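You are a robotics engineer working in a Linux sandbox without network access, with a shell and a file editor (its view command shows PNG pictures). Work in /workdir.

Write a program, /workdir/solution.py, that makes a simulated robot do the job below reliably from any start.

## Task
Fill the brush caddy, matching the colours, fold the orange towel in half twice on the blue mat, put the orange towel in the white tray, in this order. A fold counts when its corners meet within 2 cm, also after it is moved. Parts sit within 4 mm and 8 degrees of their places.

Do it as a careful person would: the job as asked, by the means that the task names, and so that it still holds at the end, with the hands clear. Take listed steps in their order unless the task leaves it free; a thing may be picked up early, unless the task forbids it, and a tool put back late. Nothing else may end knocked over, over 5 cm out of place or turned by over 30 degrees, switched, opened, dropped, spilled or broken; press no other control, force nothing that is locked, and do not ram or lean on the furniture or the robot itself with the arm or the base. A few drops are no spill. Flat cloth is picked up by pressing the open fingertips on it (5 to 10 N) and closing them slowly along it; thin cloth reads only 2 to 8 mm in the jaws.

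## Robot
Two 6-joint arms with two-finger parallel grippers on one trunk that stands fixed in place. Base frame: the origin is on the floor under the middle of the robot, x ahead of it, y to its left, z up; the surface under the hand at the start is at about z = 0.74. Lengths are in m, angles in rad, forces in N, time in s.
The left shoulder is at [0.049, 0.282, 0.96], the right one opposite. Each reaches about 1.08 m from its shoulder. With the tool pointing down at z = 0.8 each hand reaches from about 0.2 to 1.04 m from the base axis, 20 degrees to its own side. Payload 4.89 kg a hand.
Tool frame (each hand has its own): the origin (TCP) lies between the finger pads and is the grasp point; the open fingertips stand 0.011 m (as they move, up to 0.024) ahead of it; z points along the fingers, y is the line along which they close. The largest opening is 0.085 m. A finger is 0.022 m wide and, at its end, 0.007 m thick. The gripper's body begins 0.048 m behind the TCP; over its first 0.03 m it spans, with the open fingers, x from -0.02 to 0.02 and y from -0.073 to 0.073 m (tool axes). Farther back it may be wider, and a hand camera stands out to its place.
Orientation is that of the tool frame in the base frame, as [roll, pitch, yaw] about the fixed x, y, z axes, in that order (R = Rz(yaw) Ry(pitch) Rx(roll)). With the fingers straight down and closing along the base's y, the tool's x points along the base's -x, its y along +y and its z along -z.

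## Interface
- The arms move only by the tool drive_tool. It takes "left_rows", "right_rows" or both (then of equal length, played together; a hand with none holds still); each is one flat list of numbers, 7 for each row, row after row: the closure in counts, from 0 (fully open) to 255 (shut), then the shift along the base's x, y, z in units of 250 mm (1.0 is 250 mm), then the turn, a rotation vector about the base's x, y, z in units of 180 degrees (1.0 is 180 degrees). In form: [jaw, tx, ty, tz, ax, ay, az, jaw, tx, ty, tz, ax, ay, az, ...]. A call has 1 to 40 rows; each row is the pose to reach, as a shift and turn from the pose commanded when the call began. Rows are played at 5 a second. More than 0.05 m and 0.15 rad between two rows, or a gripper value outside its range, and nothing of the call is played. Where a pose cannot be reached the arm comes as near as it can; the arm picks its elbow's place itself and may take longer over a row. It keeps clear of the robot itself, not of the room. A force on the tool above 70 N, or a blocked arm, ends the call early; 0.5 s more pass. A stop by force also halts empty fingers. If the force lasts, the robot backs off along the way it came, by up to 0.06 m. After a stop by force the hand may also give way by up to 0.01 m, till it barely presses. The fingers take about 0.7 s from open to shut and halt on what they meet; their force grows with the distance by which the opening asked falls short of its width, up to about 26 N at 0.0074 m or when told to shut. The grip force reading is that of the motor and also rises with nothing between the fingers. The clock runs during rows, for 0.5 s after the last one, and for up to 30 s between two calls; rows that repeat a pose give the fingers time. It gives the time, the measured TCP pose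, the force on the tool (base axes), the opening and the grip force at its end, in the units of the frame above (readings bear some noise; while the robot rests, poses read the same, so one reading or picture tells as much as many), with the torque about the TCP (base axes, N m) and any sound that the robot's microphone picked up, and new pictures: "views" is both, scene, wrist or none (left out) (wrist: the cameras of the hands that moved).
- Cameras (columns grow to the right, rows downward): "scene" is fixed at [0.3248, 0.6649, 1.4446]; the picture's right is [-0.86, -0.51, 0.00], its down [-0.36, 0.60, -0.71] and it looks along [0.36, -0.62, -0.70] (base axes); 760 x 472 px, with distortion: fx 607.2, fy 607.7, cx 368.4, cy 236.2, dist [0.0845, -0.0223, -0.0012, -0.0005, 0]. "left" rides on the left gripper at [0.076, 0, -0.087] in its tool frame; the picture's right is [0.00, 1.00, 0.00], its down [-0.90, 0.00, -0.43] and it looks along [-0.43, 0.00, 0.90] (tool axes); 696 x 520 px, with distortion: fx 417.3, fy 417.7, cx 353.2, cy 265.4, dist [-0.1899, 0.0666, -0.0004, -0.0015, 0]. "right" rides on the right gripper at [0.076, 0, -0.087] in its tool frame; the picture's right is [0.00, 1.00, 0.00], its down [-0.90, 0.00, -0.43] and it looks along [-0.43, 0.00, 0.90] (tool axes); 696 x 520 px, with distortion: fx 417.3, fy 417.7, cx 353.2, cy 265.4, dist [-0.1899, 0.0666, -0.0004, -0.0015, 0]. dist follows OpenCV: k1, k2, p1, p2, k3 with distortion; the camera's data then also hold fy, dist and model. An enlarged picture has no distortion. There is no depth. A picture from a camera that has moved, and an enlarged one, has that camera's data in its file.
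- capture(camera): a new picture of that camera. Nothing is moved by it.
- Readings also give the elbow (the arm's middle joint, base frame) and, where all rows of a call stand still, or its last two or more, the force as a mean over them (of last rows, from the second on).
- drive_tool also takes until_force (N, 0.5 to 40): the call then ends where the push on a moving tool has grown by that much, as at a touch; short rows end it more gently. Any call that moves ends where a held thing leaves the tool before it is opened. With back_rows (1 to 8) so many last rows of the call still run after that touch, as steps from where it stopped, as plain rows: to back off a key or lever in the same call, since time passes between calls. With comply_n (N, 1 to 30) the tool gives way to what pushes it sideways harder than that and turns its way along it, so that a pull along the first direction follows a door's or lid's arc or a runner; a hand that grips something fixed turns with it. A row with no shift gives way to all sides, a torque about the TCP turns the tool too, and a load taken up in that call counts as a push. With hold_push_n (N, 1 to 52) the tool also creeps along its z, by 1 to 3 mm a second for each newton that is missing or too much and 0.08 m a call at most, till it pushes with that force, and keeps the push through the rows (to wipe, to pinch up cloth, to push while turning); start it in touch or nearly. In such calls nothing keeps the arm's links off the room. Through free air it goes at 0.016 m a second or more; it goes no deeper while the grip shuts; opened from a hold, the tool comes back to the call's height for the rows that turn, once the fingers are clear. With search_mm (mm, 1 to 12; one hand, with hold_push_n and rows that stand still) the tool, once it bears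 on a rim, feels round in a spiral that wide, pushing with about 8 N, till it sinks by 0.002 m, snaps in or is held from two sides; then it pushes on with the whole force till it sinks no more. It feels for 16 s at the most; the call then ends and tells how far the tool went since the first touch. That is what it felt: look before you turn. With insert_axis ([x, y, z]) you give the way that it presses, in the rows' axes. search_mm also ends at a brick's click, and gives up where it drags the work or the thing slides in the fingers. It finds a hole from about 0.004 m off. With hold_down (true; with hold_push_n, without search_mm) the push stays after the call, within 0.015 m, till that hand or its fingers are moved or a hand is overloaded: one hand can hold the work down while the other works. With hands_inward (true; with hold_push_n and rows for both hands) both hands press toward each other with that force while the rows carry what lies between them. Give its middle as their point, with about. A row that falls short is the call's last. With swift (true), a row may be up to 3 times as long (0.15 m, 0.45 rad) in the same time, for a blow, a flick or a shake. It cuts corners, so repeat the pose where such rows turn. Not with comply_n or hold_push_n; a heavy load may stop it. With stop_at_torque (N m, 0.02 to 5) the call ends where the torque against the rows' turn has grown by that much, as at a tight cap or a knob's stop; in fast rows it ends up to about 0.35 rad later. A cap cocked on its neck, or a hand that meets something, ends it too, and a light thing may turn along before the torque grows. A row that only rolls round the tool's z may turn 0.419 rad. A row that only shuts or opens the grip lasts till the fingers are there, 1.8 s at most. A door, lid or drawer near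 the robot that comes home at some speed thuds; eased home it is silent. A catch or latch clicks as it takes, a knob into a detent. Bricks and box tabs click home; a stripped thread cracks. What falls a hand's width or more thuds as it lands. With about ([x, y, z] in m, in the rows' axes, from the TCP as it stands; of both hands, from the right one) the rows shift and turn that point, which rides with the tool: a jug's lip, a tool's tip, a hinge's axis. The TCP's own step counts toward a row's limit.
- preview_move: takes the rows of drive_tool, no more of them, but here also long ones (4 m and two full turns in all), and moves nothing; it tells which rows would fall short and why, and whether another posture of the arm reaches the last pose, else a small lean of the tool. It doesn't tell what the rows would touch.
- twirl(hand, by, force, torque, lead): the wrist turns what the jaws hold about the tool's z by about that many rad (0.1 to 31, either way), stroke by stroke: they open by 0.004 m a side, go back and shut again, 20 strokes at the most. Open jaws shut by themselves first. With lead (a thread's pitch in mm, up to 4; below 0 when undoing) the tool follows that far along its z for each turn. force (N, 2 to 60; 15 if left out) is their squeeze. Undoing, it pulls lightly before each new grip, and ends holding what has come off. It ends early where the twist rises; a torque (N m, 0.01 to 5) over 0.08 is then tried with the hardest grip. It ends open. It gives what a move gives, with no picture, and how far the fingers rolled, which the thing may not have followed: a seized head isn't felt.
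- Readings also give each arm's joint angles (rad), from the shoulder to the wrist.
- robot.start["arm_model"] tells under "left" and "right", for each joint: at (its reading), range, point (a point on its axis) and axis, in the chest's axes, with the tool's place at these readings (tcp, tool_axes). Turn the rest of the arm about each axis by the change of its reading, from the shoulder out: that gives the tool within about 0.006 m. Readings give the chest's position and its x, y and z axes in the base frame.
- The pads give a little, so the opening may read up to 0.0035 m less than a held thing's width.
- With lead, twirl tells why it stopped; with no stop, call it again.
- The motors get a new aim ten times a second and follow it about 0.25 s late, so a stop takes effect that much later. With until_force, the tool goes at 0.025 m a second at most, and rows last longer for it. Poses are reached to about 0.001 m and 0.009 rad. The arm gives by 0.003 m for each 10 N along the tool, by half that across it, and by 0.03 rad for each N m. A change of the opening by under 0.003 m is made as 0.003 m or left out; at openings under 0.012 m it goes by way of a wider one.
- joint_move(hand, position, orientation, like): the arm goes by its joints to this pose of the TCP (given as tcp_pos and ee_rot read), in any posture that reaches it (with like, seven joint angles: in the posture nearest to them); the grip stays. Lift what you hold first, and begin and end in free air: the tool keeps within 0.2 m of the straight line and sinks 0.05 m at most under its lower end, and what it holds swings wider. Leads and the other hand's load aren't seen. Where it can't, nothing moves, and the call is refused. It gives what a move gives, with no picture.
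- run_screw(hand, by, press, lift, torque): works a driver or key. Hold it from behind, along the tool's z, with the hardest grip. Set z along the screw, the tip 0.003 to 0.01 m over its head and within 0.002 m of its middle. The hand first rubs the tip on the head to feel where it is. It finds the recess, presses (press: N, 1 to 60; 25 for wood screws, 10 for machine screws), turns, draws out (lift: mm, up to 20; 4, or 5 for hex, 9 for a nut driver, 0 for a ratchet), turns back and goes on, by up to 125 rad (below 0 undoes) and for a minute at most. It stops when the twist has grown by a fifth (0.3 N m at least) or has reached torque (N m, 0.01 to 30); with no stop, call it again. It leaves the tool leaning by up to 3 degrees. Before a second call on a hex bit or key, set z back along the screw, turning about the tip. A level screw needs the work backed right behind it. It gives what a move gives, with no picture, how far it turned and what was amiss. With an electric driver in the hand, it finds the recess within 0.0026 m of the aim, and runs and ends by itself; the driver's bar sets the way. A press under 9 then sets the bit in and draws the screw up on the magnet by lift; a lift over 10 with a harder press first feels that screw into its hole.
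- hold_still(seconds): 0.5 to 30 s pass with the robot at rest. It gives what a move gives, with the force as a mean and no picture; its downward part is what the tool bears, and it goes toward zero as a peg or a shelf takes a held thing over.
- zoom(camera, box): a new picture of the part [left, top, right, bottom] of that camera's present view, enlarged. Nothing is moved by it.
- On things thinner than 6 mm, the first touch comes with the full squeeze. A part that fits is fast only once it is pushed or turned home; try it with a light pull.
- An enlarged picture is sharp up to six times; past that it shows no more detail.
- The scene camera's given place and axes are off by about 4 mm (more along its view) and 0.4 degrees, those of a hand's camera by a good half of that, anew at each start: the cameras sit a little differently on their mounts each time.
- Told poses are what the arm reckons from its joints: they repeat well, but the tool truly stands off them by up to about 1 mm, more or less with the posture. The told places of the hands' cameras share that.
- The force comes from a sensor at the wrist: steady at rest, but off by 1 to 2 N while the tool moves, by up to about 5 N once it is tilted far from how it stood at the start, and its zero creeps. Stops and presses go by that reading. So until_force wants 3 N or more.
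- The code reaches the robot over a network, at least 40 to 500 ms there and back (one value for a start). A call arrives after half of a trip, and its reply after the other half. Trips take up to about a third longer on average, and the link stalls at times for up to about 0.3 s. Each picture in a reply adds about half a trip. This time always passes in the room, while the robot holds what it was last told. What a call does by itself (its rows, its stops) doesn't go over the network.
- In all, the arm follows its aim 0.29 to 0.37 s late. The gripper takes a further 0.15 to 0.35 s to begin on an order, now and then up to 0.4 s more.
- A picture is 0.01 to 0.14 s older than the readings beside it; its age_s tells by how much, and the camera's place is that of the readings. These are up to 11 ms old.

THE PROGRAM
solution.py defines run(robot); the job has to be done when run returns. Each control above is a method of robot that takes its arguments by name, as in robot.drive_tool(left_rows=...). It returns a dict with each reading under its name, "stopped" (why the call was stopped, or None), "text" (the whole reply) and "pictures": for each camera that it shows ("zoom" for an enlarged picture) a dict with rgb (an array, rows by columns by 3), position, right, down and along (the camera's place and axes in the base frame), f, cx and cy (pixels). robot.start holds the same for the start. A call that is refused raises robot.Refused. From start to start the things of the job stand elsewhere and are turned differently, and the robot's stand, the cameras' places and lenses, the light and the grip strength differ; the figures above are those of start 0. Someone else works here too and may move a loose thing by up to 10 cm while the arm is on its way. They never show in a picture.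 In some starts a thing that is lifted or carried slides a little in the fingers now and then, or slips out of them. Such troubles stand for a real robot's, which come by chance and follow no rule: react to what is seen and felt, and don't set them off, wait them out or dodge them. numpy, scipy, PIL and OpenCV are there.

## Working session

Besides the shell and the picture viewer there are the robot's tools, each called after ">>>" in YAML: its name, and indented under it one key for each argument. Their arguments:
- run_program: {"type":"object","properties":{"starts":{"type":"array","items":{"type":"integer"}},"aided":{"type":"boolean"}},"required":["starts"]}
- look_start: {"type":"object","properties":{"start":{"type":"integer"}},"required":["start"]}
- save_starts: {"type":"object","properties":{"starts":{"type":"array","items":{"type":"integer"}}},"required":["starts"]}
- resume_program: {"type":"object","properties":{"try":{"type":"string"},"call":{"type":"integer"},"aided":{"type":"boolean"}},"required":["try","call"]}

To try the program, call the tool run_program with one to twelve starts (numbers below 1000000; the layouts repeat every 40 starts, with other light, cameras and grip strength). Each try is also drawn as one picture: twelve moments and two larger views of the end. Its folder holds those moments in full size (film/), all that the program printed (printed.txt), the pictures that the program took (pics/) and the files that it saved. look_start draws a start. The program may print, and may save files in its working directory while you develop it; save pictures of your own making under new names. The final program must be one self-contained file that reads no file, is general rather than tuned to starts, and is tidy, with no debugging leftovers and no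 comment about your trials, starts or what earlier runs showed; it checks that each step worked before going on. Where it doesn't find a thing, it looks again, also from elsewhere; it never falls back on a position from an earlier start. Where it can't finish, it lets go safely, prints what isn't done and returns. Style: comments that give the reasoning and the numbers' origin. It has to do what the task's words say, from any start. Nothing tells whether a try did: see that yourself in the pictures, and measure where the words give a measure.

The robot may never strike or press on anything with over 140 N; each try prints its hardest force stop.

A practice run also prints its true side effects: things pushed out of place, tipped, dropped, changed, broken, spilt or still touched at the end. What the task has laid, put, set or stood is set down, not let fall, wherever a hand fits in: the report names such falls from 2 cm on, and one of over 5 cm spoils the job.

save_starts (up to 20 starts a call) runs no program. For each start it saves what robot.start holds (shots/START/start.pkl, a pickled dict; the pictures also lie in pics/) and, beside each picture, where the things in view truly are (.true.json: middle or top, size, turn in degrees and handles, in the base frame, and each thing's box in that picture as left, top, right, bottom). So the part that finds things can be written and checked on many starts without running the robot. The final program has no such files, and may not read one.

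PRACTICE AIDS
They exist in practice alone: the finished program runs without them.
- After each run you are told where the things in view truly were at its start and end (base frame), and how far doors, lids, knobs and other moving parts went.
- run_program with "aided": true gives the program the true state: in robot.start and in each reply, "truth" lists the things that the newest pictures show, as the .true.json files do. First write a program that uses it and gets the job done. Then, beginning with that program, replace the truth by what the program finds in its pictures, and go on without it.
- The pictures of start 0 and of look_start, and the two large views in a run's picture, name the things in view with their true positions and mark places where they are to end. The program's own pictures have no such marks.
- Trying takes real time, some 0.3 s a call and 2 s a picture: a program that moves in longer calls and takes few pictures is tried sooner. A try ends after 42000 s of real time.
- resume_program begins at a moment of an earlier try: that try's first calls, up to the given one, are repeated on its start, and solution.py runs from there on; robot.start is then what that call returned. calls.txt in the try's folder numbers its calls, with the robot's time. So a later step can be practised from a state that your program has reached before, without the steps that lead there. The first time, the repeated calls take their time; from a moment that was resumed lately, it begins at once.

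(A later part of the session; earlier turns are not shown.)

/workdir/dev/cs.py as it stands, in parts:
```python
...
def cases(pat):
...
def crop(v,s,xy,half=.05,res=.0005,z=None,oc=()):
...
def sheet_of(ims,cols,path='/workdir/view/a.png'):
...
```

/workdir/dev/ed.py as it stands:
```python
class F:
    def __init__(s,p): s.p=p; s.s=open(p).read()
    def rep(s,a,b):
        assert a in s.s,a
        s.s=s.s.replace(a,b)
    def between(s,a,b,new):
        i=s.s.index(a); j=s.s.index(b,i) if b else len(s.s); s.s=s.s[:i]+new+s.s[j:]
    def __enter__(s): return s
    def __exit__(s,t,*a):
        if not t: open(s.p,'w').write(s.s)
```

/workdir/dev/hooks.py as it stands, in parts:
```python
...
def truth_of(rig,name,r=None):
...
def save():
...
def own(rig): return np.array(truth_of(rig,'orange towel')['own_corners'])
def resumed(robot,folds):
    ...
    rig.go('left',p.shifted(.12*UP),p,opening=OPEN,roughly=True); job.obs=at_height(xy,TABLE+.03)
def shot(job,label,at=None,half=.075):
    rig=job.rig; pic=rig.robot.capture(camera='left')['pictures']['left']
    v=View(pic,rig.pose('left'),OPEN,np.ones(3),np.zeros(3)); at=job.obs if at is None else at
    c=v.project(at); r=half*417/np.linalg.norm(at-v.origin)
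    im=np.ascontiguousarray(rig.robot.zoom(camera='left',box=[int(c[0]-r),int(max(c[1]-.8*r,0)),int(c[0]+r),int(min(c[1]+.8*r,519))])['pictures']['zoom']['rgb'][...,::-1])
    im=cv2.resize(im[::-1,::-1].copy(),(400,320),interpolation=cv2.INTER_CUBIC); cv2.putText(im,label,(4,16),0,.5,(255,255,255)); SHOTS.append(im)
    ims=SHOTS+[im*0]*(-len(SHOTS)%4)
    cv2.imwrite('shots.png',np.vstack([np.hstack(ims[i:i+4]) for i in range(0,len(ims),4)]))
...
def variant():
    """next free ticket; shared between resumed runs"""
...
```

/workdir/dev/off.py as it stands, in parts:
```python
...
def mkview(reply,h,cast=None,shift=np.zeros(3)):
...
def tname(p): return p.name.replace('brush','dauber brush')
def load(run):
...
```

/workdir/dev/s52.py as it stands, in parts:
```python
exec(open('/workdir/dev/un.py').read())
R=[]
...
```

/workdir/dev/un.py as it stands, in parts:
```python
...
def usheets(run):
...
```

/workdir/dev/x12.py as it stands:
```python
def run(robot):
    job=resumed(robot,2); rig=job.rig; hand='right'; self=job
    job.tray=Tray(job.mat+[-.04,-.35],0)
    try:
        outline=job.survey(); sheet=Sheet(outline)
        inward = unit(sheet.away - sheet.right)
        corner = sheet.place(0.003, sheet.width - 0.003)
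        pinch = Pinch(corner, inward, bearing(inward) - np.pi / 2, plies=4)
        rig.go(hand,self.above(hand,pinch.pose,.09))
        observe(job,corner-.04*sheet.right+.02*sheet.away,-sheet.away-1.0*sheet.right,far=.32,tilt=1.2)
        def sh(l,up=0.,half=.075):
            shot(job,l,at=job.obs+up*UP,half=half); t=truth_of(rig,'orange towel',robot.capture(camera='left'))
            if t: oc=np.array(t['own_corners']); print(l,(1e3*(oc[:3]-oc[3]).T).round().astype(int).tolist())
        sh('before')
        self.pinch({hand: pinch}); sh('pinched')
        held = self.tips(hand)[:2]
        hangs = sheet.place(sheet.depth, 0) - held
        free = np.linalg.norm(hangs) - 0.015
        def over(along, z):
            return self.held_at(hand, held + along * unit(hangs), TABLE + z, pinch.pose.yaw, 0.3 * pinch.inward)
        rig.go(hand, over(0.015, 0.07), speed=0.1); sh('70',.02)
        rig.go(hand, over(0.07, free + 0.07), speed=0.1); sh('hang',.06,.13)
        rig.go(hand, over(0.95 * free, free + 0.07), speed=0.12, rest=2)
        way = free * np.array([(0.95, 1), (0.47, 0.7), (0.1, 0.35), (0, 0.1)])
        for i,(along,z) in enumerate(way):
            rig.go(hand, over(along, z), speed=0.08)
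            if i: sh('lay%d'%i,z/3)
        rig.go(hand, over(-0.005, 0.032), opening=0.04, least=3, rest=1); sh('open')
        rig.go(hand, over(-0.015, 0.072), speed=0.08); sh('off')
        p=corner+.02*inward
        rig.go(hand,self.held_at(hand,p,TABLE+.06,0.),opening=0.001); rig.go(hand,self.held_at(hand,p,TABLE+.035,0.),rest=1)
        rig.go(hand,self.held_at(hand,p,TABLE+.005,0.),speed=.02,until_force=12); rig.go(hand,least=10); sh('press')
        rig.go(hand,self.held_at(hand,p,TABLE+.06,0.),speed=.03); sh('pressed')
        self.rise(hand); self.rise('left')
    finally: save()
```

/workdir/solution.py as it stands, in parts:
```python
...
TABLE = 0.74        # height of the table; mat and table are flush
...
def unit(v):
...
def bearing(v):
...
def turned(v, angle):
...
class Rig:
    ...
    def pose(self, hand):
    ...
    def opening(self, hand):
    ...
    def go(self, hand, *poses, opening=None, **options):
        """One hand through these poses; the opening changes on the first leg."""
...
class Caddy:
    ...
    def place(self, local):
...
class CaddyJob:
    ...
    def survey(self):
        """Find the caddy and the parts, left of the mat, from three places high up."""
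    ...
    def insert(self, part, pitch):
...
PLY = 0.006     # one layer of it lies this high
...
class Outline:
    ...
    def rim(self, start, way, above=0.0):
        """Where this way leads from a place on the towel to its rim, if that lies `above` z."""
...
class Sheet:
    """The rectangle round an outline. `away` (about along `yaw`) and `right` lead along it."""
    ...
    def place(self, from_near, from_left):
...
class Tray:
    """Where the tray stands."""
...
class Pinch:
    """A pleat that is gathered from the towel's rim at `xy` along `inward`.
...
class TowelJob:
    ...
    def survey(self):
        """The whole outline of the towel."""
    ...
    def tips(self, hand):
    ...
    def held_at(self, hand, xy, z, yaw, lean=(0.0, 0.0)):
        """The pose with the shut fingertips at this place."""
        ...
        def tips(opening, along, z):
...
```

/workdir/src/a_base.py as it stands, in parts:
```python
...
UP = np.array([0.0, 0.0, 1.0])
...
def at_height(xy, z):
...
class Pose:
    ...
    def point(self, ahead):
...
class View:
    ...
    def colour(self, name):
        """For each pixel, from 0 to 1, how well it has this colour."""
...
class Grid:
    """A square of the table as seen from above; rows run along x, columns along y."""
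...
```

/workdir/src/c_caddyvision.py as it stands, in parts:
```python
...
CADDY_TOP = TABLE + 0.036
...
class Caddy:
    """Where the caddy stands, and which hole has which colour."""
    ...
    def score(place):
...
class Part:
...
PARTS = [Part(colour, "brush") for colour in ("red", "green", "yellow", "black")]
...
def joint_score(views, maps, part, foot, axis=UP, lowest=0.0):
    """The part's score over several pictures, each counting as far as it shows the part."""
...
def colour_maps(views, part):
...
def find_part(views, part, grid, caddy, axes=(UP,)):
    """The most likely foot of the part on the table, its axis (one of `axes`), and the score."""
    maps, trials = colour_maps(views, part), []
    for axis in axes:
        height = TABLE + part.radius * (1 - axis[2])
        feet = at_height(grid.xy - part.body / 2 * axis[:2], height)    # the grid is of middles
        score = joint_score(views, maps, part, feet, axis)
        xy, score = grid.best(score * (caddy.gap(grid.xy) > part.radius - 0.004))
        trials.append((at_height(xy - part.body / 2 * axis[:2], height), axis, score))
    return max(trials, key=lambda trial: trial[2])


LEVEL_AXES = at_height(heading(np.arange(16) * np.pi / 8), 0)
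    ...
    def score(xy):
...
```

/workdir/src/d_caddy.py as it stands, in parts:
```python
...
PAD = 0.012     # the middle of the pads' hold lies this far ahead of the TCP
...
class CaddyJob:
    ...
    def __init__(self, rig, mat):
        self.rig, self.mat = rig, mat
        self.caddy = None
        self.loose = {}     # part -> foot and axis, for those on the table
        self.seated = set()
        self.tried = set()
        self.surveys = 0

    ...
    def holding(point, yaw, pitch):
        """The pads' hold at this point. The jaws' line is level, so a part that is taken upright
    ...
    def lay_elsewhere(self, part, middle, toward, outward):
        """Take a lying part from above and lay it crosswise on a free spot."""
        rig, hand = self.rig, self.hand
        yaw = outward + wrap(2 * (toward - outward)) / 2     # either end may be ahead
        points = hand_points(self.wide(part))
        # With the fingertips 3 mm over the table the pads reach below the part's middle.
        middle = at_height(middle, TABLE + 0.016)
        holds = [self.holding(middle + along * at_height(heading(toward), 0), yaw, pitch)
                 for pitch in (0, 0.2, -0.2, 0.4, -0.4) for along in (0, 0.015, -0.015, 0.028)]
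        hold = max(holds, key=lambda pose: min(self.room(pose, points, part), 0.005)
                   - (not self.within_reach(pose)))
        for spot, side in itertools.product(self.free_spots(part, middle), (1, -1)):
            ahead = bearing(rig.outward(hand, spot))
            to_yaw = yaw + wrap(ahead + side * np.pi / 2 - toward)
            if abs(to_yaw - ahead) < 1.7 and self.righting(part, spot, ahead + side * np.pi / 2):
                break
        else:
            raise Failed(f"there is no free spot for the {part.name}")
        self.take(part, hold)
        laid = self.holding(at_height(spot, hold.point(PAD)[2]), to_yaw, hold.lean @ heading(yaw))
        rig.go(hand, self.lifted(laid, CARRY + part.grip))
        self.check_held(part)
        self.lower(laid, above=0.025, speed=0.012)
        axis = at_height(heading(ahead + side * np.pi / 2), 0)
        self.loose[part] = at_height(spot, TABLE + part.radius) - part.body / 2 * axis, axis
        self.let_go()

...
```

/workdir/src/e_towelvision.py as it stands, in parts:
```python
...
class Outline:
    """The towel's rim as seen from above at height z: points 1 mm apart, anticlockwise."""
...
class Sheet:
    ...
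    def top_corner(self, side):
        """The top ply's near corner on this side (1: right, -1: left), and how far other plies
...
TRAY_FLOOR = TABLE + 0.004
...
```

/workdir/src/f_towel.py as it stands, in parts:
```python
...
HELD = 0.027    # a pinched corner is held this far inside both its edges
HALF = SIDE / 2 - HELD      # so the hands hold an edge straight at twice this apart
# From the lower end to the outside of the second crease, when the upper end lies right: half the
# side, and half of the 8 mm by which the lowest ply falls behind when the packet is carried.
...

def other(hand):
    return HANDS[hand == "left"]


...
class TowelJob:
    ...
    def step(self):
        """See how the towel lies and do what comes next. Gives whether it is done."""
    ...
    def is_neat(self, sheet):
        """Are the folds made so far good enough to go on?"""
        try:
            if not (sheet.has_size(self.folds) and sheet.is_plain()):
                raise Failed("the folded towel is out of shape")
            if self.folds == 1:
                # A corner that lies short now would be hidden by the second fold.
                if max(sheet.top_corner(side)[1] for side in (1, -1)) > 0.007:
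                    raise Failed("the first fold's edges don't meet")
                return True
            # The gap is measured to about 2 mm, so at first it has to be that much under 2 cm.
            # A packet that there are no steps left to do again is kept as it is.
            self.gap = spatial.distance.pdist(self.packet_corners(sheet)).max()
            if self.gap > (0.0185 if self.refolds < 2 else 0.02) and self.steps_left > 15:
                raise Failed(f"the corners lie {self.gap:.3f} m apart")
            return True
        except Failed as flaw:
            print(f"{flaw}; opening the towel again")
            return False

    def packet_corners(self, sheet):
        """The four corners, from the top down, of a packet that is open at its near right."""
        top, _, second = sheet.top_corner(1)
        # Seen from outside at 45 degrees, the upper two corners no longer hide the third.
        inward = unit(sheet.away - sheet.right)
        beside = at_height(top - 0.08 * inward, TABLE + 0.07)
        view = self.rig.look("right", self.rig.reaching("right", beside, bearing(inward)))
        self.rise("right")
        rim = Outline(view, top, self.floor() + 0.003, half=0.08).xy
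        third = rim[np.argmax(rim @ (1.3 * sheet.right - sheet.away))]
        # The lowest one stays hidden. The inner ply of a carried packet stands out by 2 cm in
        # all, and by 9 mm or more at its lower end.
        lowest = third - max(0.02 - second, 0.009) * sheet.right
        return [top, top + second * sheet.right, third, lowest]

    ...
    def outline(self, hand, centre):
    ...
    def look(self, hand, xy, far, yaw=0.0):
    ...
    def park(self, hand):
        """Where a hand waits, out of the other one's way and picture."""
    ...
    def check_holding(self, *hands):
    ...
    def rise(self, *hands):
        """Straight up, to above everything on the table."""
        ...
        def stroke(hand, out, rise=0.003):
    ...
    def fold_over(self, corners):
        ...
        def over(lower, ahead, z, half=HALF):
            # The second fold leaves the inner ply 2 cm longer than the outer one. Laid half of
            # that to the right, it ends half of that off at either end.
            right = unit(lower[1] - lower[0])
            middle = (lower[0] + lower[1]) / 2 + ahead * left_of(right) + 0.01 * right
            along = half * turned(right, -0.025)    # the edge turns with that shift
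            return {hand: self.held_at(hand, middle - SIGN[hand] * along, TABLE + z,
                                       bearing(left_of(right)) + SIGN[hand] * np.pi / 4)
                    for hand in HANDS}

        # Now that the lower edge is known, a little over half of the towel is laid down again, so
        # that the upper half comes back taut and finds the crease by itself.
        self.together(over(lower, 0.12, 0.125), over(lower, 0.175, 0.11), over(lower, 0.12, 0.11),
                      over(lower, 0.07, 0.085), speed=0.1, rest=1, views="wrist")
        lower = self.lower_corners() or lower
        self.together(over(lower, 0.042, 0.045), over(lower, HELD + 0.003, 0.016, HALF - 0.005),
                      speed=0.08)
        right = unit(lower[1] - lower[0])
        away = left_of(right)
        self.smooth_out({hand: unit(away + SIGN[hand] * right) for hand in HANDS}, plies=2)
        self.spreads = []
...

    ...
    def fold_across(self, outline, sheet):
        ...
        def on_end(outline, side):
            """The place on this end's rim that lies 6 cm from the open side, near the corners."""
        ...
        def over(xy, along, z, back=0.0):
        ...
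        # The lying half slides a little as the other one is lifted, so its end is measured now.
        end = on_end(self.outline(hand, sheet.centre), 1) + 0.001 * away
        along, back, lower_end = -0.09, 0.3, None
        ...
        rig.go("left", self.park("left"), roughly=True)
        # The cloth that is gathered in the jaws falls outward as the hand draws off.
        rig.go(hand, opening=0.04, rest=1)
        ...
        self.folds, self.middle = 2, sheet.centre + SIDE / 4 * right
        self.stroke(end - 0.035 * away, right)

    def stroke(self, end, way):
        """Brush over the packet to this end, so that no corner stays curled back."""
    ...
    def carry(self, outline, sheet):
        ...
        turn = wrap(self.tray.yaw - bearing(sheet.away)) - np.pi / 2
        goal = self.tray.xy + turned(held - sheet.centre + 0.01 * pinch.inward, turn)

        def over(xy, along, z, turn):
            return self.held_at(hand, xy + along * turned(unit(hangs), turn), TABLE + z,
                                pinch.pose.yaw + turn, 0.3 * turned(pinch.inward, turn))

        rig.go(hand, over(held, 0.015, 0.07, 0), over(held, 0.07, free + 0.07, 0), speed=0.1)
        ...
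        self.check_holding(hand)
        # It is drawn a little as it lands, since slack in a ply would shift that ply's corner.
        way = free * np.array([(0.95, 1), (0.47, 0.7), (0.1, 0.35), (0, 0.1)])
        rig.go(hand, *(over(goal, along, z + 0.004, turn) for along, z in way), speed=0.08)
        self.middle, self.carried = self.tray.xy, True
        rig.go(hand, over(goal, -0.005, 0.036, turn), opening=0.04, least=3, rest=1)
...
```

View /workdir/view/a.png

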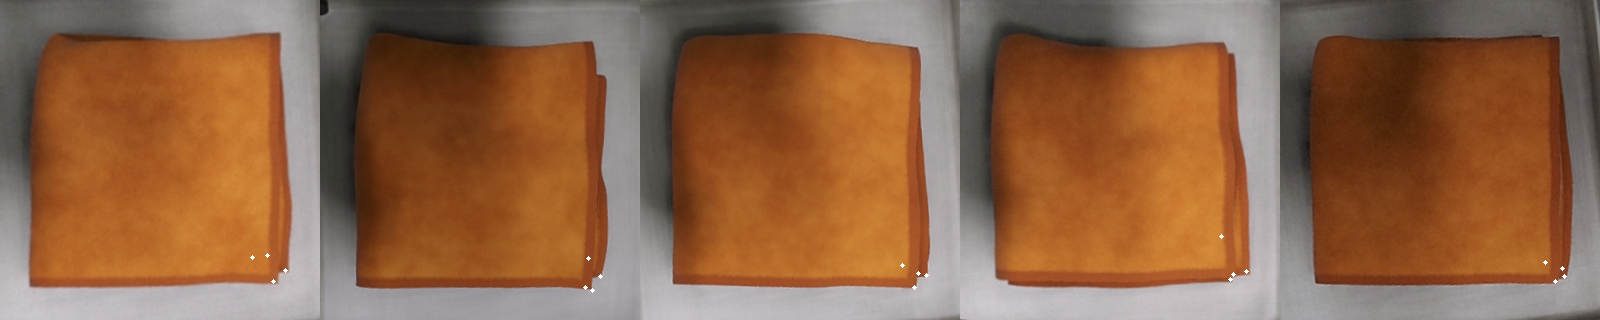

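```bash
cd /workdir && awk '$2>545 && $2<556' runs/078_start184/calls.txt; awk '$2>361 && $2<368' runs/078_start191/calls.txt; python3 - <<'E'
import sys; sys.path.insert(0,'dev')
from ed import F
with F('src/f_towel.py') as f:
    f.between("# From the lower end to the outside of the second crease","\n\ndef other(hand)","")
    f.between("        end = on_end(self.outline(hand, sheet.centre), 1)","        # The cloth that is gathered in the jaws falls",'''        # Carrying moves the lower plies about 5 mm off the open side; that is allowed for.
        end = on_end(self.outline(hand, sheet.centre), 1) + 0.005 * away
        back = 0.3
        rig.go(hand, over(end, -0.115, 0.09, back), over(end, -0.09, 0.045, back), speed=0.12)
        rig.go(hand, over(end, -0.065, 0.04, back), speed=0.04, rest=1)
        self.check_holding(hand)
        # How much cloth the pinch has taken differs. So the hand stops short, and the left camera
        # measures from the lower end to the crease: the more that is, the more is left to draw.
        # At a usual 166 mm the ends meet if the hand lets go 48 mm before the lower one.
        inside = end - 0.04 * away - 0.1 * right
        seen = self.look("left", inside - 0.03 * right, 0.32, np.pi / 2)
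        length = (seen.rim(inside, right) - seen.rim(inside, -right, PLY)) @ right
        along = -0.048 + np.clip(length - 0.166, -0.012, 0.012)
        rig.go(hand, over(end, along, 0.04, back), speed=0.04, rest=1)
        rig.go("left", self.park("left"), roughly=True)
''')
    f.rep("self.stroke(end - 0.035 * away, right)","self.stroke(end - 0.04 * away, right)")
    f.rep('''        # The lowest one stays hidden. The inner ply of a carried packet stands out by 2 cm in
        # all, and by 9 mm or more at its lower end.
        lowest = third - max(0.02 - second, 0.009) * sheet.right
''','''        # The lowest one stays hidden. The inner ply's two ends stand out by 13 mm in all, and
        # carrying adds 7 mm at the lower one.
        lowest = third - (max(0.013 - second, 0.002) + 0.007 * self.carried) * sheet.right
''')
with F('dev/x12.py') as f:
    f.between("        p=corner+.02*inward","        self.rise(hand); self.rise('left')","")
    f.rep("rig.go(hand, over(0.015, 0.07), speed=0.1); sh('70',.02)","rig.go(hand, over(0.015, 0.07), speed=0.1)")
    f.rep("; sh('hang',.06,.13)","")
    f.rep("if i: sh","if i>1: sh")
    f.rep("        rig.go(hand, over(-0.005, 0.032), opening=0.04, least=3, rest=1); sh('open')","        rig.go(hand, over(-0.005, 0.032), opening=0.04, least=3, rest=1); sh('open')\n        rig.go(hand, over(-0.008, 0.044), speed=0.08); sh('up1')\n        rig.go(hand, over(-0.011, 0.056), speed=0.08); sh('up2')")
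    f.rep("half=.075","half=.06"); f.rep("corner-.04*sheet.right+.02*sheet.away,-sheet.away-1.0*sheet.right","corner-.03*sheet.right+.025*sheet.away,-.8*sheet.away-1.0*sheet.right")
E
cat src/*.py dev/hooks.py dev/x12.py > solution.py
```

```text
230 545.9 s drive_tool
231 546.9 s drive_tool
232 548.6 s drive_tool
233 551.3 s drive_tool
234 552.7 s drive_tool
152 362.0 s drive_tool
153 363.6 s drive_tool
154 366.3 s drive_tool
155 367.6 s drive_tool
```

>>> resume_program:
  try: "078_start184"
  call: 232
  aided: true

```text
start 184: the program ran to its end; ended at 596 s after 50 calls; force stops 0; side effects: none; picture: runs/079_start184/film.png
truly, at the start (base frame, m): brush caddy middle [0.658, 0.176, 0.758], turned -158.0 degrees; red dauber brush middle [0.283, 0.305, 0.784], turned 27.0 degrees; green dauber brush middle [0.508, 0.326, 0.784], turned -70.0 degrees; yellow dauber brush middle [0.446, 0.383, 0.784], turned -158.0 degrees; black dauber brush middle [0.469, 0.191, 0.784], turned 98.0 degrees; teal bottle middle [0.341, 0.176, 0.79], turned 31.0 degrees; purple bottle middle [0.407, 0.192, 0.79], turned 118.0 degrees; orange towel middle [0.537, -0.148, 0.759], its own corners [[0.467, -0.062, 0.743], [0.464, -0.181, 0.743], [0.552, -0.294, 0.743], [0.519, -0.065, 0.776]], 31% lying open; blue mat top [0.495, -0.08, 0.74], turned 90.0 degrees; tray top [0.455, -0.43, 0.744], turned -90.0 degrees; white tray middle [0.455, -0.43, 0.755], turned -90.0 degrees
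truly, at the end (base frame, m): brush caddy middle [0.658, 0.176, 0.758], turned -158.0 degrees; red dauber brush middle [0.7, 0.223, 0.792], turned 45.0 degrees; green dauber brush middle [0.648, 0.202, 0.792], turned -62.0 degrees; yellow dauber brush middle [0.595, 0.181, 0.792], turned -154.0 degrees; black dauber brush middle [0.668, 0.15, 0.792], turned 63.0 degrees; teal bottle middle [0.721, 0.171, 0.798], turned 28.0 degrees; purple bottle middle [0.616, 0.129, 0.798], turned 130.0 degrees; orange towel middle [0.495, -0.2, 0.753], its own corners [[0.411, -0.27, 0.745], [0.419, -0.269, 0.743], [0.432, -0.262, 0.743], [0.409, -0.26, 0.759]], 27% lying open; blue mat top [0.495, -0.08, 0.74], turned 90.0 degrees; tray top [0.455, -0.43, 0.744], turned -90.0 degrees; white tray middle [0.455, -0.43, 0.755], turned -90.0 degrees
before [[-5, 1, 8], [-9, -6, -4], [-12, -16, -20]]
pinched [[7, 8, 10], [0, 0, 0], [-51, -49, -47]]
lay2 [[10, 11, 13], [3, 3, 3], [-50, -48, -46]]
lay3 [[10, 11, 13], [3, 3, 3], [-50, -48, -46]]
open [[-7, -2, 3], [-25, -25, -21], [-45, -49, -48]]
up1 [[-3, -1, -5], [-23, -26, -35], [-25, -30, -64]]
up2 [[6, -8, 6], [-10, -28, -20], [-4, -59, -59]]
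off [[2, 10, 23], [-10, -9, -2], [-14, -16, -16]]
```

View /workdir/runs/079_start184/shots.png

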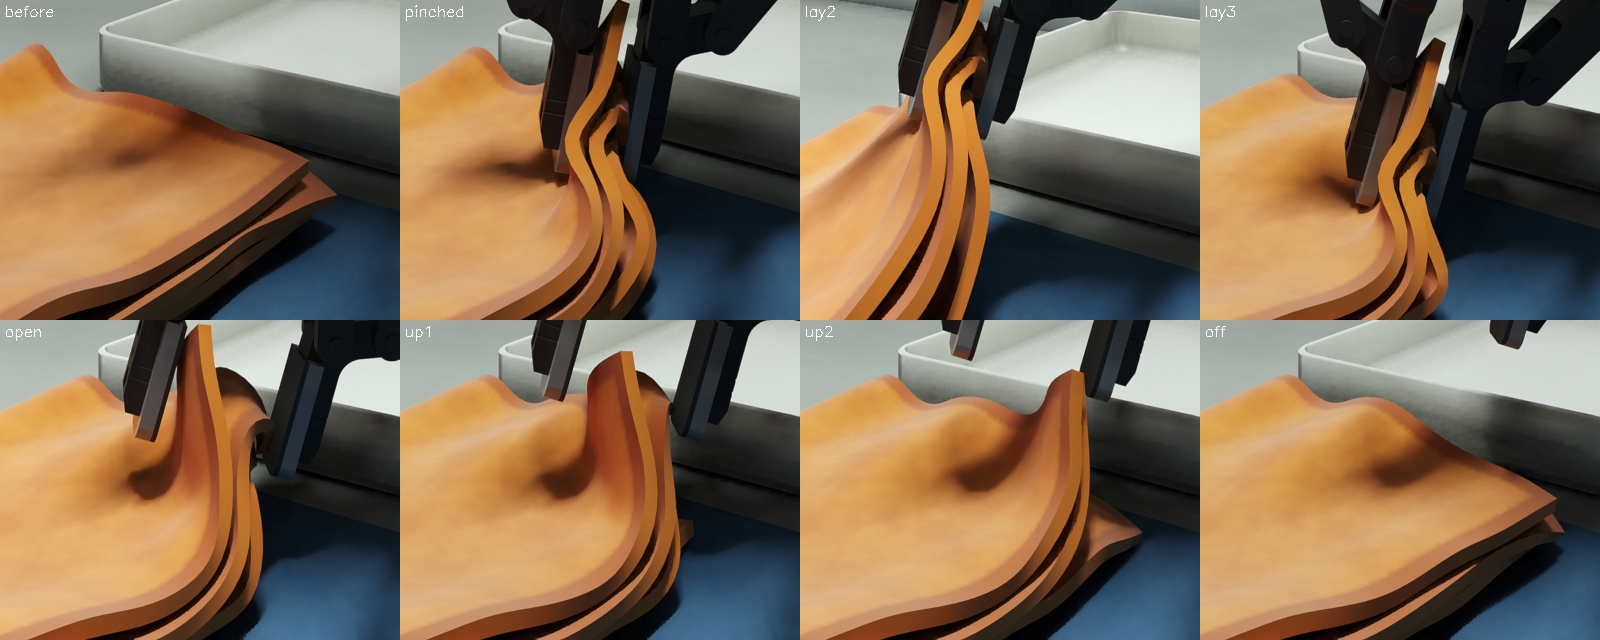

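```bash
cd /workdir && cat > dev/x13.py <<'E'
V=[(45,0,.07,.2,(0.3,0.3,0.0,-.3,-.5,-.5)),(15,.012,.07,.2,(.3,)*6),(45,0,.05,.4,(.3,.2,.1,0,0,0))]
def run(robot):
    k=variant(); ang,off,op,ln,LE=V[k%len(V)]; Pinch.WAYS[4]=(op,ln,10,.006)
    job=resumed(robot,2); rig=job.rig; hand='right'; self=job
    job.tray=Tray(job.mat+[-.04,-.35],0)
    try:
        outline=job.survey(); sheet=Sheet(outline); oc=own(rig); t=oc[:,2].argmax(); nb=sorted([(t+1)%4,(t-1)%4],key=lambda i:-oc[i,2]); idx=[nb[0],(t+2)%4,nb[1]]
        inward = turned(-sheet.right,-np.radians(ang))
        corner = sheet.place(0.003+max(off,0), sheet.width - 0.003+min(off,0))
        pinch = Pinch(corner, inward, bearing(inward) - np.pi / 2, plies=4)
        def sh(l):
            oc=np.array(truth_of(rig,'orange towel',robot.capture(camera='right'))['own_corners']); print(l,(1e3*(oc[idx]-oc[t])[:,:2]*[1,-1]).round().astype(int).tolist(),end=' ')
        sh(V[k%len(V)])
        self.pinch({hand: pinch}); print('%.4f'%rig.opening(hand))
        held = self.tips(hand)[:2]
        hangs = sheet.place(sheet.depth, 0) - held
        free = np.linalg.norm(hangs) - 0.015
        def over(along, z, lean):
            return self.held_at(hand, held + along * unit(hangs), TABLE + z, pinch.pose.yaw, lean * pinch.inward)
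        rig.go(hand, over(0.015, 0.07, LE[0]), over(0.07, free + 0.07, LE[1]), speed=0.1)
        rig.go(hand, over(0.95 * free, free + 0.07, LE[1]), speed=0.12, rest=2)
        way = free * np.array([(0.95, 1), (0.47, 0.7), (0.1, 0.35), (0, 0.1)])
        rig.go(hand, *(over(along, z, l) for (along,z),l in zip(way,LE[2:])), speed=0.08)
        rig.go(hand, over(0, .1*free+.003, .3),speed=.05)
        rig.go(hand, over(-0.005, 0.032, .3), opening=0.04, least=3, rest=1)
        rig.go(hand, over(-0.015, 0.072, .3), speed=0.08); sh('off')
    finally: save()
E
rm -rf dev/tick; mkdir -p dev/tick; cat src/*.py dev/hooks.py dev/x13.py > solution.py
```

```text
(no output)
```

>>> resume_program:
  try: "078_start184"
  call: 232
  aided: true

```text
start 184: the program ran to its end; ended at 580 s after 19 calls; force stops 0; side effects: none; picture: runs/080_start184/film.png
truly, at the start (base frame, m): brush caddy middle [0.658, 0.176, 0.758], turned -158.0 degrees; red dauber brush middle [0.283, 0.305, 0.784], turned 27.0 degrees; green dauber brush middle [0.508, 0.326, 0.784], turned -70.0 degrees; yellow dauber brush middle [0.446, 0.383, 0.784], turned -158.0 degrees; black dauber brush middle [0.469, 0.191, 0.784], turned 98.0 degrees; teal bottle middle [0.341, 0.176, 0.79], turned 31.0 degrees; purple bottle middle [0.407, 0.192, 0.79], turned 118.0 degrees; orange towel middle [0.537, -0.148, 0.759], its own corners [[0.467, -0.062, 0.743], [0.464, -0.181, 0.743], [0.552, -0.294, 0.743], [0.519, -0.065, 0.776]], 31% lying open; blue mat top [0.495, -0.08, 0.74], turned 90.0 degrees; tray top [0.455, -0.43, 0.744], turned -90.0 degrees; white tray middle [0.455, -0.43, 0.755], turned -90.0 degrees
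truly, at the end (base frame, m): brush caddy middle [0.658, 0.176, 0.758], turned -158.0 degrees; red dauber brush middle [0.7, 0.223, 0.792], turned 45.0 degrees; green dauber brush middle [0.648, 0.202, 0.792], turned -62.0 degrees; yellow dauber brush middle [0.595, 0.181, 0.792], turned -154.0 degrees; black dauber brush middle [0.668, 0.15, 0.792], turned 63.0 degrees; teal bottle middle [0.721, 0.171, 0.798], turned 28.0 degrees; purple bottle middle [0.616, 0.129, 0.798], turned 130.0 degrees; orange towel middle [0.492, -0.2, 0.752], its own corners [[0.411, -0.271, 0.747], [0.417, -0.269, 0.743], [0.422, -0.26, 0.743], [0.409, -0.261, 0.763]], 26% lying open; blue mat top [0.495, -0.08, 0.74], turned 90.0 degrees; white tray middle [0.455, -0.43, 0.755], turned -90.0 degrees
(45, 0, 0.07, 0.2, (0.3, 0.3, 0.0, -0.3, -0.5, -0.5)) [[-5, 9], [1, 6], [8, 4]] 0.0124
off [[2, 10], [8, 8], [13, -1]]
```

>>> resume_program:
  try: "078_start184"
  call: 232
  aided: true

```text
start 184: the program ran to its end; ended at 577 s after 19 calls; force stops 0; side effects: none; picture: runs/081_start184/film.png
truly, at the start (base frame, m): brush caddy middle [0.658, 0.176, 0.758], turned -158.0 degrees; red dauber brush middle [0.283, 0.305, 0.784], turned 27.0 degrees; green dauber brush middle [0.508, 0.326, 0.784], turned -70.0 degrees; yellow dauber brush middle [0.446, 0.383, 0.784], turned -158.0 degrees; black dauber brush middle [0.469, 0.191, 0.784], turned 98.0 degrees; teal bottle middle [0.341, 0.176, 0.79], turned 31.0 degrees; purple bottle middle [0.407, 0.192, 0.79], turned 118.0 degrees; orange towel middle [0.537, -0.148, 0.759], its own corners [[0.467, -0.062, 0.743], [0.464, -0.181, 0.743], [0.552, -0.294, 0.743], [0.519, -0.065, 0.776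]], 31% lying open; blue mat top [0.495, -0.08, 0.74], turned 90.0 degrees; tray top [0.455, -0.43, 0.744], turned -90.0 degrees; white tray middle [0.455, -0.43, 0.755], turned -90.0 degrees
truly, at the end (base frame, m): brush caddy middle [0.658, 0.176, 0.758], turned -158.0 degrees; red dauber brush middle [0.7, 0.223, 0.792], turned 45.0 degrees; green dauber brush middle [0.648, 0.202, 0.792], turned -62.0 degrees; yellow dauber brush middle [0.595, 0.181, 0.792], turned -154.0 degrees; black dauber brush middle [0.668, 0.15, 0.792], turned 63.0 degrees; teal bottle middle [0.721, 0.171, 0.798], turned 28.0 degrees; purple bottle middle [0.616, 0.129, 0.798], turned 130.0 degrees; orange towel middle [0.498, -0.2, 0.754], its own corners [[0.419, -0.274, 0.748], [0.425, -0.279, 0.743], [0.44, -0.275, 0.743], [0.419, -0.264, 0.76]], 26% lying open; blue mat top [0.495, -0.08, 0.74], turned 90.0 degrees; white tray middle [0.455, -0.43, 0.755], turned -90.0 degrees
(15, 0.012, 0.07, 0.2, (0.3, 0.3, 0.3, 0.3, 0.3, 0.3)) [[-5, 9], [1, 6], [8, 4]] 0.0140
off [[0, 10], [6, 15], [21, 11]]
```

>>> resume_program:
  try: "078_start184"
  call: 232
  aided: true

```text
start 184: the program ran to its end; ended at 579 s after 19 calls; force stops 0; side effects: none; picture: runs/082_start184/film.png
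truly, at the start (base frame, m): brush caddy middle [0.658, 0.176, 0.758], turned -158.0 degrees; red dauber brush middle [0.283, 0.305, 0.784], turned 27.0 degrees; green dauber brush middle [0.508, 0.326, 0.784], turned -70.0 degrees; yellow dauber brush middle [0.446, 0.383, 0.784], turned -158.0 degrees; black dauber brush middle [0.469, 0.191, 0.784], turned 98.0 degrees; teal bottle middle [0.341, 0.176, 0.79], turned 31.0 degrees; purple bottle middle [0.407, 0.192, 0.79], turned 118.0 degrees; orange towel middle [0.537, -0.148, 0.759], its own corners [[0.467, -0.062, 0.743], [0.464, -0.181, 0.743], [0.552, -0.294, 0.743], [0.519, -0.065, 0.776]], 31% lying open; blue mat top [0.495, -0.08, 0.74], turned 90.0 degrees; tray top [0.455, -0.43, 0.744], turned -90.0 degrees; white tray middle [0.455, -0.43, 0.755], turned -90.0 degrees
truly, at the end (base frame, m): brush caddy middle [0.658, 0.176, 0.758], turned -158.0 degrees; red dauber brush middle [0.7, 0.223, 0.792], turned 45.0 degrees; green dauber brush middle [0.648, 0.202, 0.792], turned -62.0 degrees; yellow dauber brush middle [0.595, 0.181, 0.792], turned -154.0 degrees; black dauber brush middle [0.668, 0.15, 0.792], turned 63.0 degrees; teal bottle middle [0.721, 0.171, 0.798], turned 28.0 degrees; purple bottle middle [0.616, 0.129, 0.798], turned 130.0 degrees; orange towel middle [0.502, -0.188, 0.752], its own corners [[0.412, -0.26, 0.746], [0.419, -0.258, 0.743], [0.401, -0.165, 0.747], [0.413, -0.248, 0.757]], 31% lying open; blue mat top [0.495, -0.08, 0.74], turned 90.0 degrees; white tray middle [0.455, -0.43, 0.755], turned -90.0 degrees
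(45, 0, 0.05, 0.4, (0.3, 0.2, 0.1, 0, 0, 0)) [[-5, 9], [1, 6], [8, 4]] 0.0108
off [[-1, 12], [6, 10], [-12, -83]]
```

```bash
cd /workdir && python3 - <<'E'
import sys; sys.path.insert(0,'dev')
from ed import F
with F('src/f_towel.py') as f:
    f.rep('''        def over(xy, along, z, turn):
            return self.held_at(hand, xy + along * turned(unit(hangs), turn), TABLE + z,
                                pinch.pose.yaw + turn, 0.3 * turned(pinch.inward, turn))
''','''        def over(xy, along, z, turn, lean=0.3):
            return self.held_at(hand, xy + along * turned(unit(hangs), turn), TABLE + z,
                                pinch.pose.yaw + turn, lean * turned(pinch.inward, turn))
''')
    f.between("        # It is drawn a little as it lands","        self.middle, self.carried = self.tray.xy, True",'''        # It is drawn a little as it lands. The plies have slid on each other while they hung
        # straight, and slide back as the hand leans back over the packet for a moment.
        way = [(0.95, 1, 0), (0.47, 0.7, -0.3), (0.1, 0.35, -0.5), (0, 0.1, -0.5), (0, 0.11, 0.3)]
        rig.go(hand, *(over(goal, along * free, z * free + 0.004, turn, lean)
                       for along, z, lean in way), speed=0.08)
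''')
E
cat > dev/x15.py <<'E'
def run(robot):
    job=resumed(robot,2); job.steps_left=0
    try: job.step(); job.step()
    finally: save()
E
cat src/*.py dev/hooks.py dev/tail5.py dev/x15.py > solution.py
```

```text
(no output)
```

>>> resume_program:
  try: "078_start184"
  call: 232
  aided: true

```text
start 184: the program ran to its end; ended at 601 s after 25 calls; force stops 0; side effects: none; picture: runs/083_start184/film.png
truly, at the start (base frame, m): brush caddy middle [0.658, 0.176, 0.758], turned -158.0 degrees; red dauber brush middle [0.283, 0.305, 0.784], turned 27.0 degrees; green dauber brush middle [0.508, 0.326, 0.784], turned -70.0 degrees; yellow dauber brush middle [0.446, 0.383, 0.784], turned -158.0 degrees; black dauber brush middle [0.469, 0.191, 0.784], turned 98.0 degrees; teal bottle middle [0.341, 0.176, 0.79], turned 31.0 degrees; purple bottle middle [0.407, 0.192, 0.79], turned 118.0 degrees; orange towel middle [0.537, -0.148, 0.759], its own corners [[0.467, -0.062, 0.743], [0.464, -0.181, 0.743], [0.552, -0.294, 0.743], [0.519, -0.065, 0.776]], 31% lying open; blue mat top [0.495, -0.08, 0.74], turned 90.0 degrees; tray top [0.455, -0.43, 0.744], turned -90.0 degrees; white tray middle [0.455, -0.43, 0.755], turned -90.0 degrees
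truly, at the end (base frame, m): brush caddy middle [0.658, 0.176, 0.758], turned -158.0 degrees; red dauber brush middle [0.7, 0.223, 0.792], turned 45.0 degrees; green dauber brush middle [0.648, 0.202, 0.792], turned -62.0 degrees; yellow dauber brush middle [0.595, 0.181, 0.792], turned -154.0 degrees; black dauber brush middle [0.668, 0.15, 0.792], turned 63.0 degrees; teal bottle middle [0.721, 0.171, 0.798], turned 28.0 degrees; purple bottle middle [0.616, 0.129, 0.798], turned 130.0 degrees; orange towel middle [0.442, -0.433, 0.756], its own corners [[0.383, -0.343, 0.75], [0.384, -0.349, 0.748], [0.391, -0.357, 0.747], [0.394, -0.341, 0.766]], 27% lying open; blue mat top [0.495, -0.08, 0.74], turned 90.0 degrees; tray top [0.455, -0.43, 0.744], turned -90.0 degrees; white tray middle [0.455, -0.43, 0.755], turned -90.0 degrees
t556 f2 | mat true -4,9 1,6 8,3 max 14 est 0,9 2,4 2,0 max 9 | t596 f2 | TRAY true 5,10 10,8 16,-1 max 16 est 0,10 6,7 6,-3 max 14 |
```

>>> resume_program:
  try: "078_start191"
  call: 153
  aided: true

```text
start 191: the program ran to its end; ended at 415 s after 25 calls; force stops 0; side effects: none; picture: runs/084_start191/film.png
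truly, at the start (base frame, m): brush caddy middle [0.827, 0.124, 0.758], turned -104.0 degrees; red dauber brush middle [0.545, 0.16, 0.784], turned 64.0 degrees; green dauber brush middle [0.589, 0.049, 0.784], turned 177.0 degrees; yellow dauber brush middle [0.643, 0.144, 0.784], turned -129.0 degrees; black dauber brush middle [0.72, 0.152, 0.784], turned -167.0 degrees; teal bottle middle [0.67, 0.086, 0.79], turned 95.0 degrees; purple bottle middle [0.79, 0.293, 0.79], turned -129.0 degrees; orange towel middle [0.78, -0.261, 0.76], its own corners [[0.71, -0.174, 0.743], [0.705, -0.292, 0.743], [0.803, -0.405, 0.743], [0.752, -0.188, 0.783]], 29% lying open; blue mat top [0.745, -0.18, 0.74], turned 90.0 degrees; tray top [0.705, -0.53, 0.744], turned -90.0 degrees; white tray middle [0.705, -0.53, 0.755], turned -90.0 degrees
truly, at the end (base frame, m): brush caddy middle [0.827, 0.124, 0.758], turned -104.0 degrees; red dauber brush middle [0.813, 0.185, 0.792], turned 75.0 degrees; green dauber brush middle [0.8, 0.13, 0.792], turned 127.0 degrees; yellow dauber brush middle [0.787, 0.076, 0.792], turned -175.0 degrees; black dauber brush middle [0.855, 0.118, 0.792], turned -166.0 degrees; teal bottle middle [0.867, 0.174, 0.798], turned 67.0 degrees; purple bottle middle [0.841, 0.063, 0.798], turned -178.0 degrees; orange towel middle [0.691, -0.534, 0.756], its own corners [[0.636, -0.443, 0.761], [0.634, -0.444, 0.755], [0.641, -0.453, 0.747], [0.649, -0.441, 0.764]], 27% lying open; blue mat top [0.745, -0.18, 0.74], turned 90.0 degrees; tray top [0.705, -0.53, 0.744], turned -90.0 degrees; white tray middle [0.705, -0.53, 0.755], turned -90.0 degrees
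t372 f2 | mat true 2,8 1,5 1,6 max 8 est 0,6 2,4 2,-4 max 9 | t411 f2 | TRAY true 5,12 7,14 14,5 max 15 est 0,7 9,6 9,-6 max 17 |
```

```bash
cd /workdir && cat > dev/s59.py <<'E'
exec(open('/workdir/dev/cs.py').read())
ims=[]
for run in sys.argv[1:]:
    L=pickle.load(open(f'runs/{run}/log.pkl','rb'))
    for k,(tag,h,r,cast,sh) in enumerate(L[-2:]):
        v=mkview(r,h,cast,sh); T={t['name']:t for t in (r['truth']['things'] if isinstance(r['truth'],dict) else r['truth'])}
        oc=np.array(T['orange towel']['own_corners']); c=np.array(T['orange towel']['centre'][:2])
        if k==0:
            o=Outline(v,c,TRAY_FLOOR+.023); s=Sheet(o,-np.pi/2); top=s.top_corner(1)[0]; print(np.degrees(bearing(s.away))+90,1e3*(v.origin[:2]-c))
            im,px=crop(v,s,s.centre,.125,.000625,oc=oc); cv2.circle(im,px(top),2,(0,255,0),-1); ims.append(im)
        else: ims.append(crop(v,s,top,.05,.00025,z=TRAY_FLOOR+.003,oc=oc)[0])
sheet_of(ims,4)
E
python3 dev/s59.py 083_start184 084_start191
```

```text
-14.149917602539077 [11. 38.]
-15.466941833496108 [14. 38.]
```

View /workdir/view/a.png

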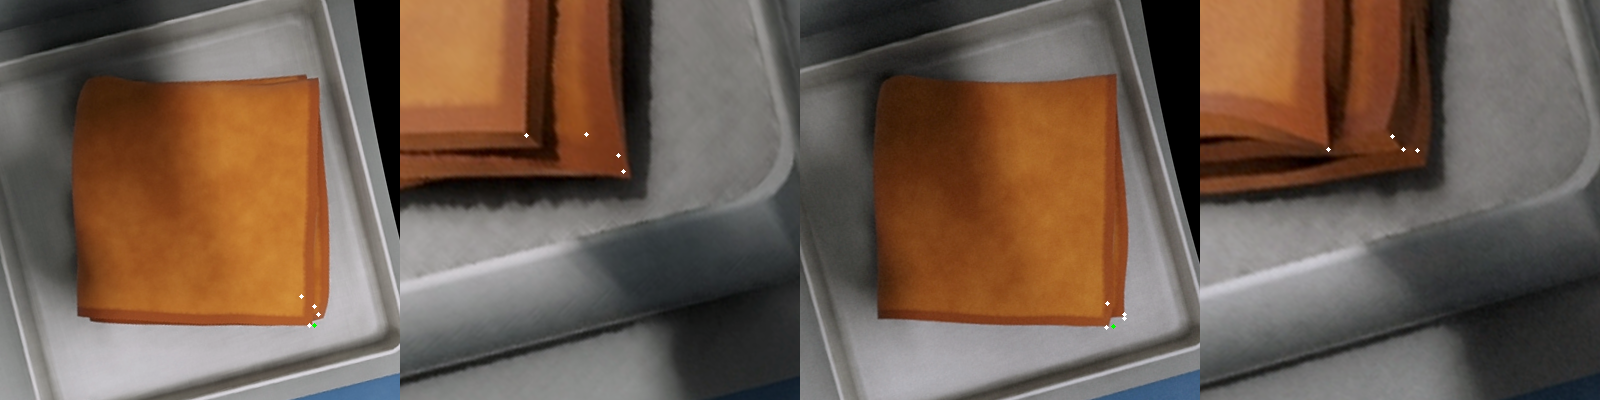

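```bash
cd /workdir && python3 - <<'E'
import sys; sys.path.insert(0,'dev')
from ed import F
with F('src/f_towel.py') as f:
    f.rep('''        goal = self.tray.xy + turned(held - sheet.centre + 0.01 * pinch.inward, turn)
''','''        goal = self.tray.xy + turned(held - sheet.centre + 0.01 * pinch.inward, turn)
        turn += 0.2     # the packet swings round by that much as the hand leans along the wall
''')
    f.rep("lets go 48 mm","lets go 46 mm"); f.rep("along = -0.048 +","along = -0.046 +")
E
cat > dev/s60.py <<'E'
exec(open('/workdir/dev/un.py').read())
ims=[]
def add(name,v,s,oc=()):
    for side in (1,-1):
        try: s.top_corner(side)
        except Failed:
            im=crop(v,s,s.place(.03,s.width/2+side*(s.width/2-.03)),.05,.0004,oc=oc)[0]; cv2.putText(im,name,(2,12),0,.45,(255,255,255)); ims.append(im)
for name,v,o,s,oc in cases('strip'): add(name,v,s,oc)
for run in ('070_start200','070_start231'):
    for kind,n,v,o,s in usheets(run):
        if kind=='strip': add(run,v,s)
sheet_of(ims,len(ims))
E
python3 dev/s60.py
```

```text
(no output)
```

View /workdir/view/a.png

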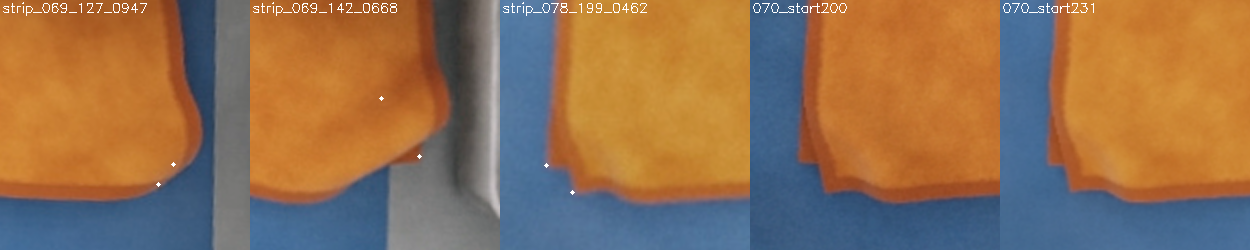

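```bash
cd /workdir && python3 - <<'E'
import sys; sys.path.insert(0,'dev')
from ed import F
with F('src/f_towel.py') as f:
    f.rep("along = half * turned(right, -0.025)    #","along = half * turned(right, -0.04)     #")
    f.rep("over(lower, HELD + 0.003, 0.016","over(lower, HELD + 0.005, 0.016")
    f.rep("for side in (1, -1)) > 0.007","for side in (1, -1)) > 0.008")
with F('src/c_caddyvision.py') as f:
    f.between('''    """The most likely foot of the part on the table''','''    return max(trials, key=lambda trial: trial[2])''','''    """The most likely foot of the part, its axis (one of `axes`), and the score. It stands or
    lies on the table, or else lies on top of the caddy."""
    maps, gap, trials = colour_maps(views, part), caddy.gap(grid.xy), []
    for axis in axes:
        places = (gap > part.radius - 0.004) | ((gap < 0) & (axis[2] == 0))
        height = np.where(gap[places] < 0, CADDY_TOP, TABLE) + part.radius * (1 - axis[2])
        feet = at_height(grid.xy[places] - part.body / 2 * axis[:2], height)    # from the middles
        if len(feet):
            scores = joint_score(views, maps, part, feet, axis)
            trials.append((feet[np.argmax(scores)], axis, scores.max()))
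''')
    f.rep('''            trials.append((feet[np.argmax(scores)], axis, scores.max()))
    return max(trials, key=lambda trial: trial[2])''','''            trials.append((feet[np.argmax(scores)], axis, scores.max()))
    return max(trials, key=lambda trial: trial[2], default=(None, None, -np.inf))''')
with F('src/d_caddy.py') as f:
    f.rep('''        # With the fingertips 3 mm over the table the pads reach below the part's middle.
        middle = at_height(middle, TABLE + 0.016)
''','''        # With the fingertips 3 mm over what it lies on, the pads reach below the part's middle.
        middle = middle + (0.016 - part.radius) * UP
''')
    f.rep("laid = self.holding(at_height(spot, hold.point(PAD)[2]), to_yaw","laid = self.holding(at_height(spot, TABLE + 0.016), to_yaw")
    f.rep("# part -> foot and axis, for those on the table","# part -> foot and axis, for those not yet in their holes")
E
cat runs/069_start158/printed.txt | head -8 | cut -c1-200
cat > dev/s61.py <<'E'
exec(open('/workdir/dev/cs.py').read())
np.set_printoptions(precision=3)
for run in sys.argv[1:]:
    L=pickle.load(open(f'runs/{run}/log.pkl','rb'))
    for i in range(4,len(L)-3):
        if all(L[i+k][0]=='survey' and L[i+k][1]=='left' for k in range(3)):
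            vs=[mkview(L[j][2],'left',L[j][3],L[j][4]) for j in (i,i+1,i+2)]; T={}
            for j in range(i,i+4): r=L[j][2]; T.update({t['name']:t for t in (r['truth']['things'] if isinstance(r['truth'],dict) else r['truth'])})
            cad=Caddy(T['brush caddy']['centre'][:2],np.radians(T['brush caddy']['yaw'])); out=[]
            for p in PARTS:
                c=np.array(T[tname(p)]['centre']); f,a,s=find_part(vs,p,Grid(cad.xy,.1,.007),cad,LEVEL_AXES)
                out.append('%s %s %.2f%s'%(p.colour[0],'tab' if cad.gap(c[:2])>0 else 'z%.3f'%c[2],s,' d%.0f'%(1e3*np.linalg.norm(f+a*p.height/2-c)) if s>.45 else ''))
            print(run[-3:],i,' | '.join(out))
E
python3 dev/s61.py 069_start158 078_start185 078_start180
```

```text
the black brush is not between the jaws; looking again
the teal bottle doesn't go into its hole; looking again
the black brush is not where it was seen before; looking again
t429 open 0.3 156x243 0.75 | shove [-0.04  0.04] t449 open 0.32 169x249 0.73 | spread 1 2  t508 open 1.0 318x317 0.96 | t549 f1 (-3,-18)(1,-3) | t596 f2 (3,7)(1,-3)(-1,-4)(-2,0) max 12 est 12 | t632 f
t638 open 0.27 170x166 0.94 | hang None t675 open 0.45 310x164 0.86 | hang 3 peel3- peel3- peel2+ t735 open 0.46 383x161 0.73 | spread 3 X  t793 open 0.56 284x293 0.67 | shove [0.03 0.13] t815 open 0.
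t969 open 0.26 165x165 0.96 | hang 0 peel3+ t1007 open 0.39 285x182 0.75 | shove [-0.03  0.08] t1026 open 0.39 280x186 0.75 | spread 2 X  t1085 open 0.34 161x296 0.69 | spread 2 1 far t1143 open 0.98 
158 25 r z0.792 0.45 | g z0.792 0.36 | y z0.792 0.38 | b z0.789 0.56 d16 | t tab 0.20 | p tab 0.28
158 33 r z0.792 0.34 | g z0.792 0.26 | y z0.792 0.32 | b z0.789 0.64 d11 | t tab 0.23 | p tab 0.28
158 49 r z0.792 0.42 | g z0.792 0.33 | y z0.792 0.38 | b tab 0.20 | t z0.798 0.50 d9 | p z0.798 0.51 d17
185 29 r z0.792 0.36 | g z0.792 0.29 | y z0.792 0.33 | b z0.792 0.25 | t tab 0.24 | p tab 0.24
185 40 r z0.792 0.37 | g z0.792 0.24 | y z0.792 0.28 | b z0.792 0.19 | t tab 0.28 | p z0.798 0.33
180 34 r z0.792 0.27 | g z0.792 0.24 | y z0.792 0.41 | b z0.792 0.31 | t z0.798 0.49 d8 | p tab 0.23
```

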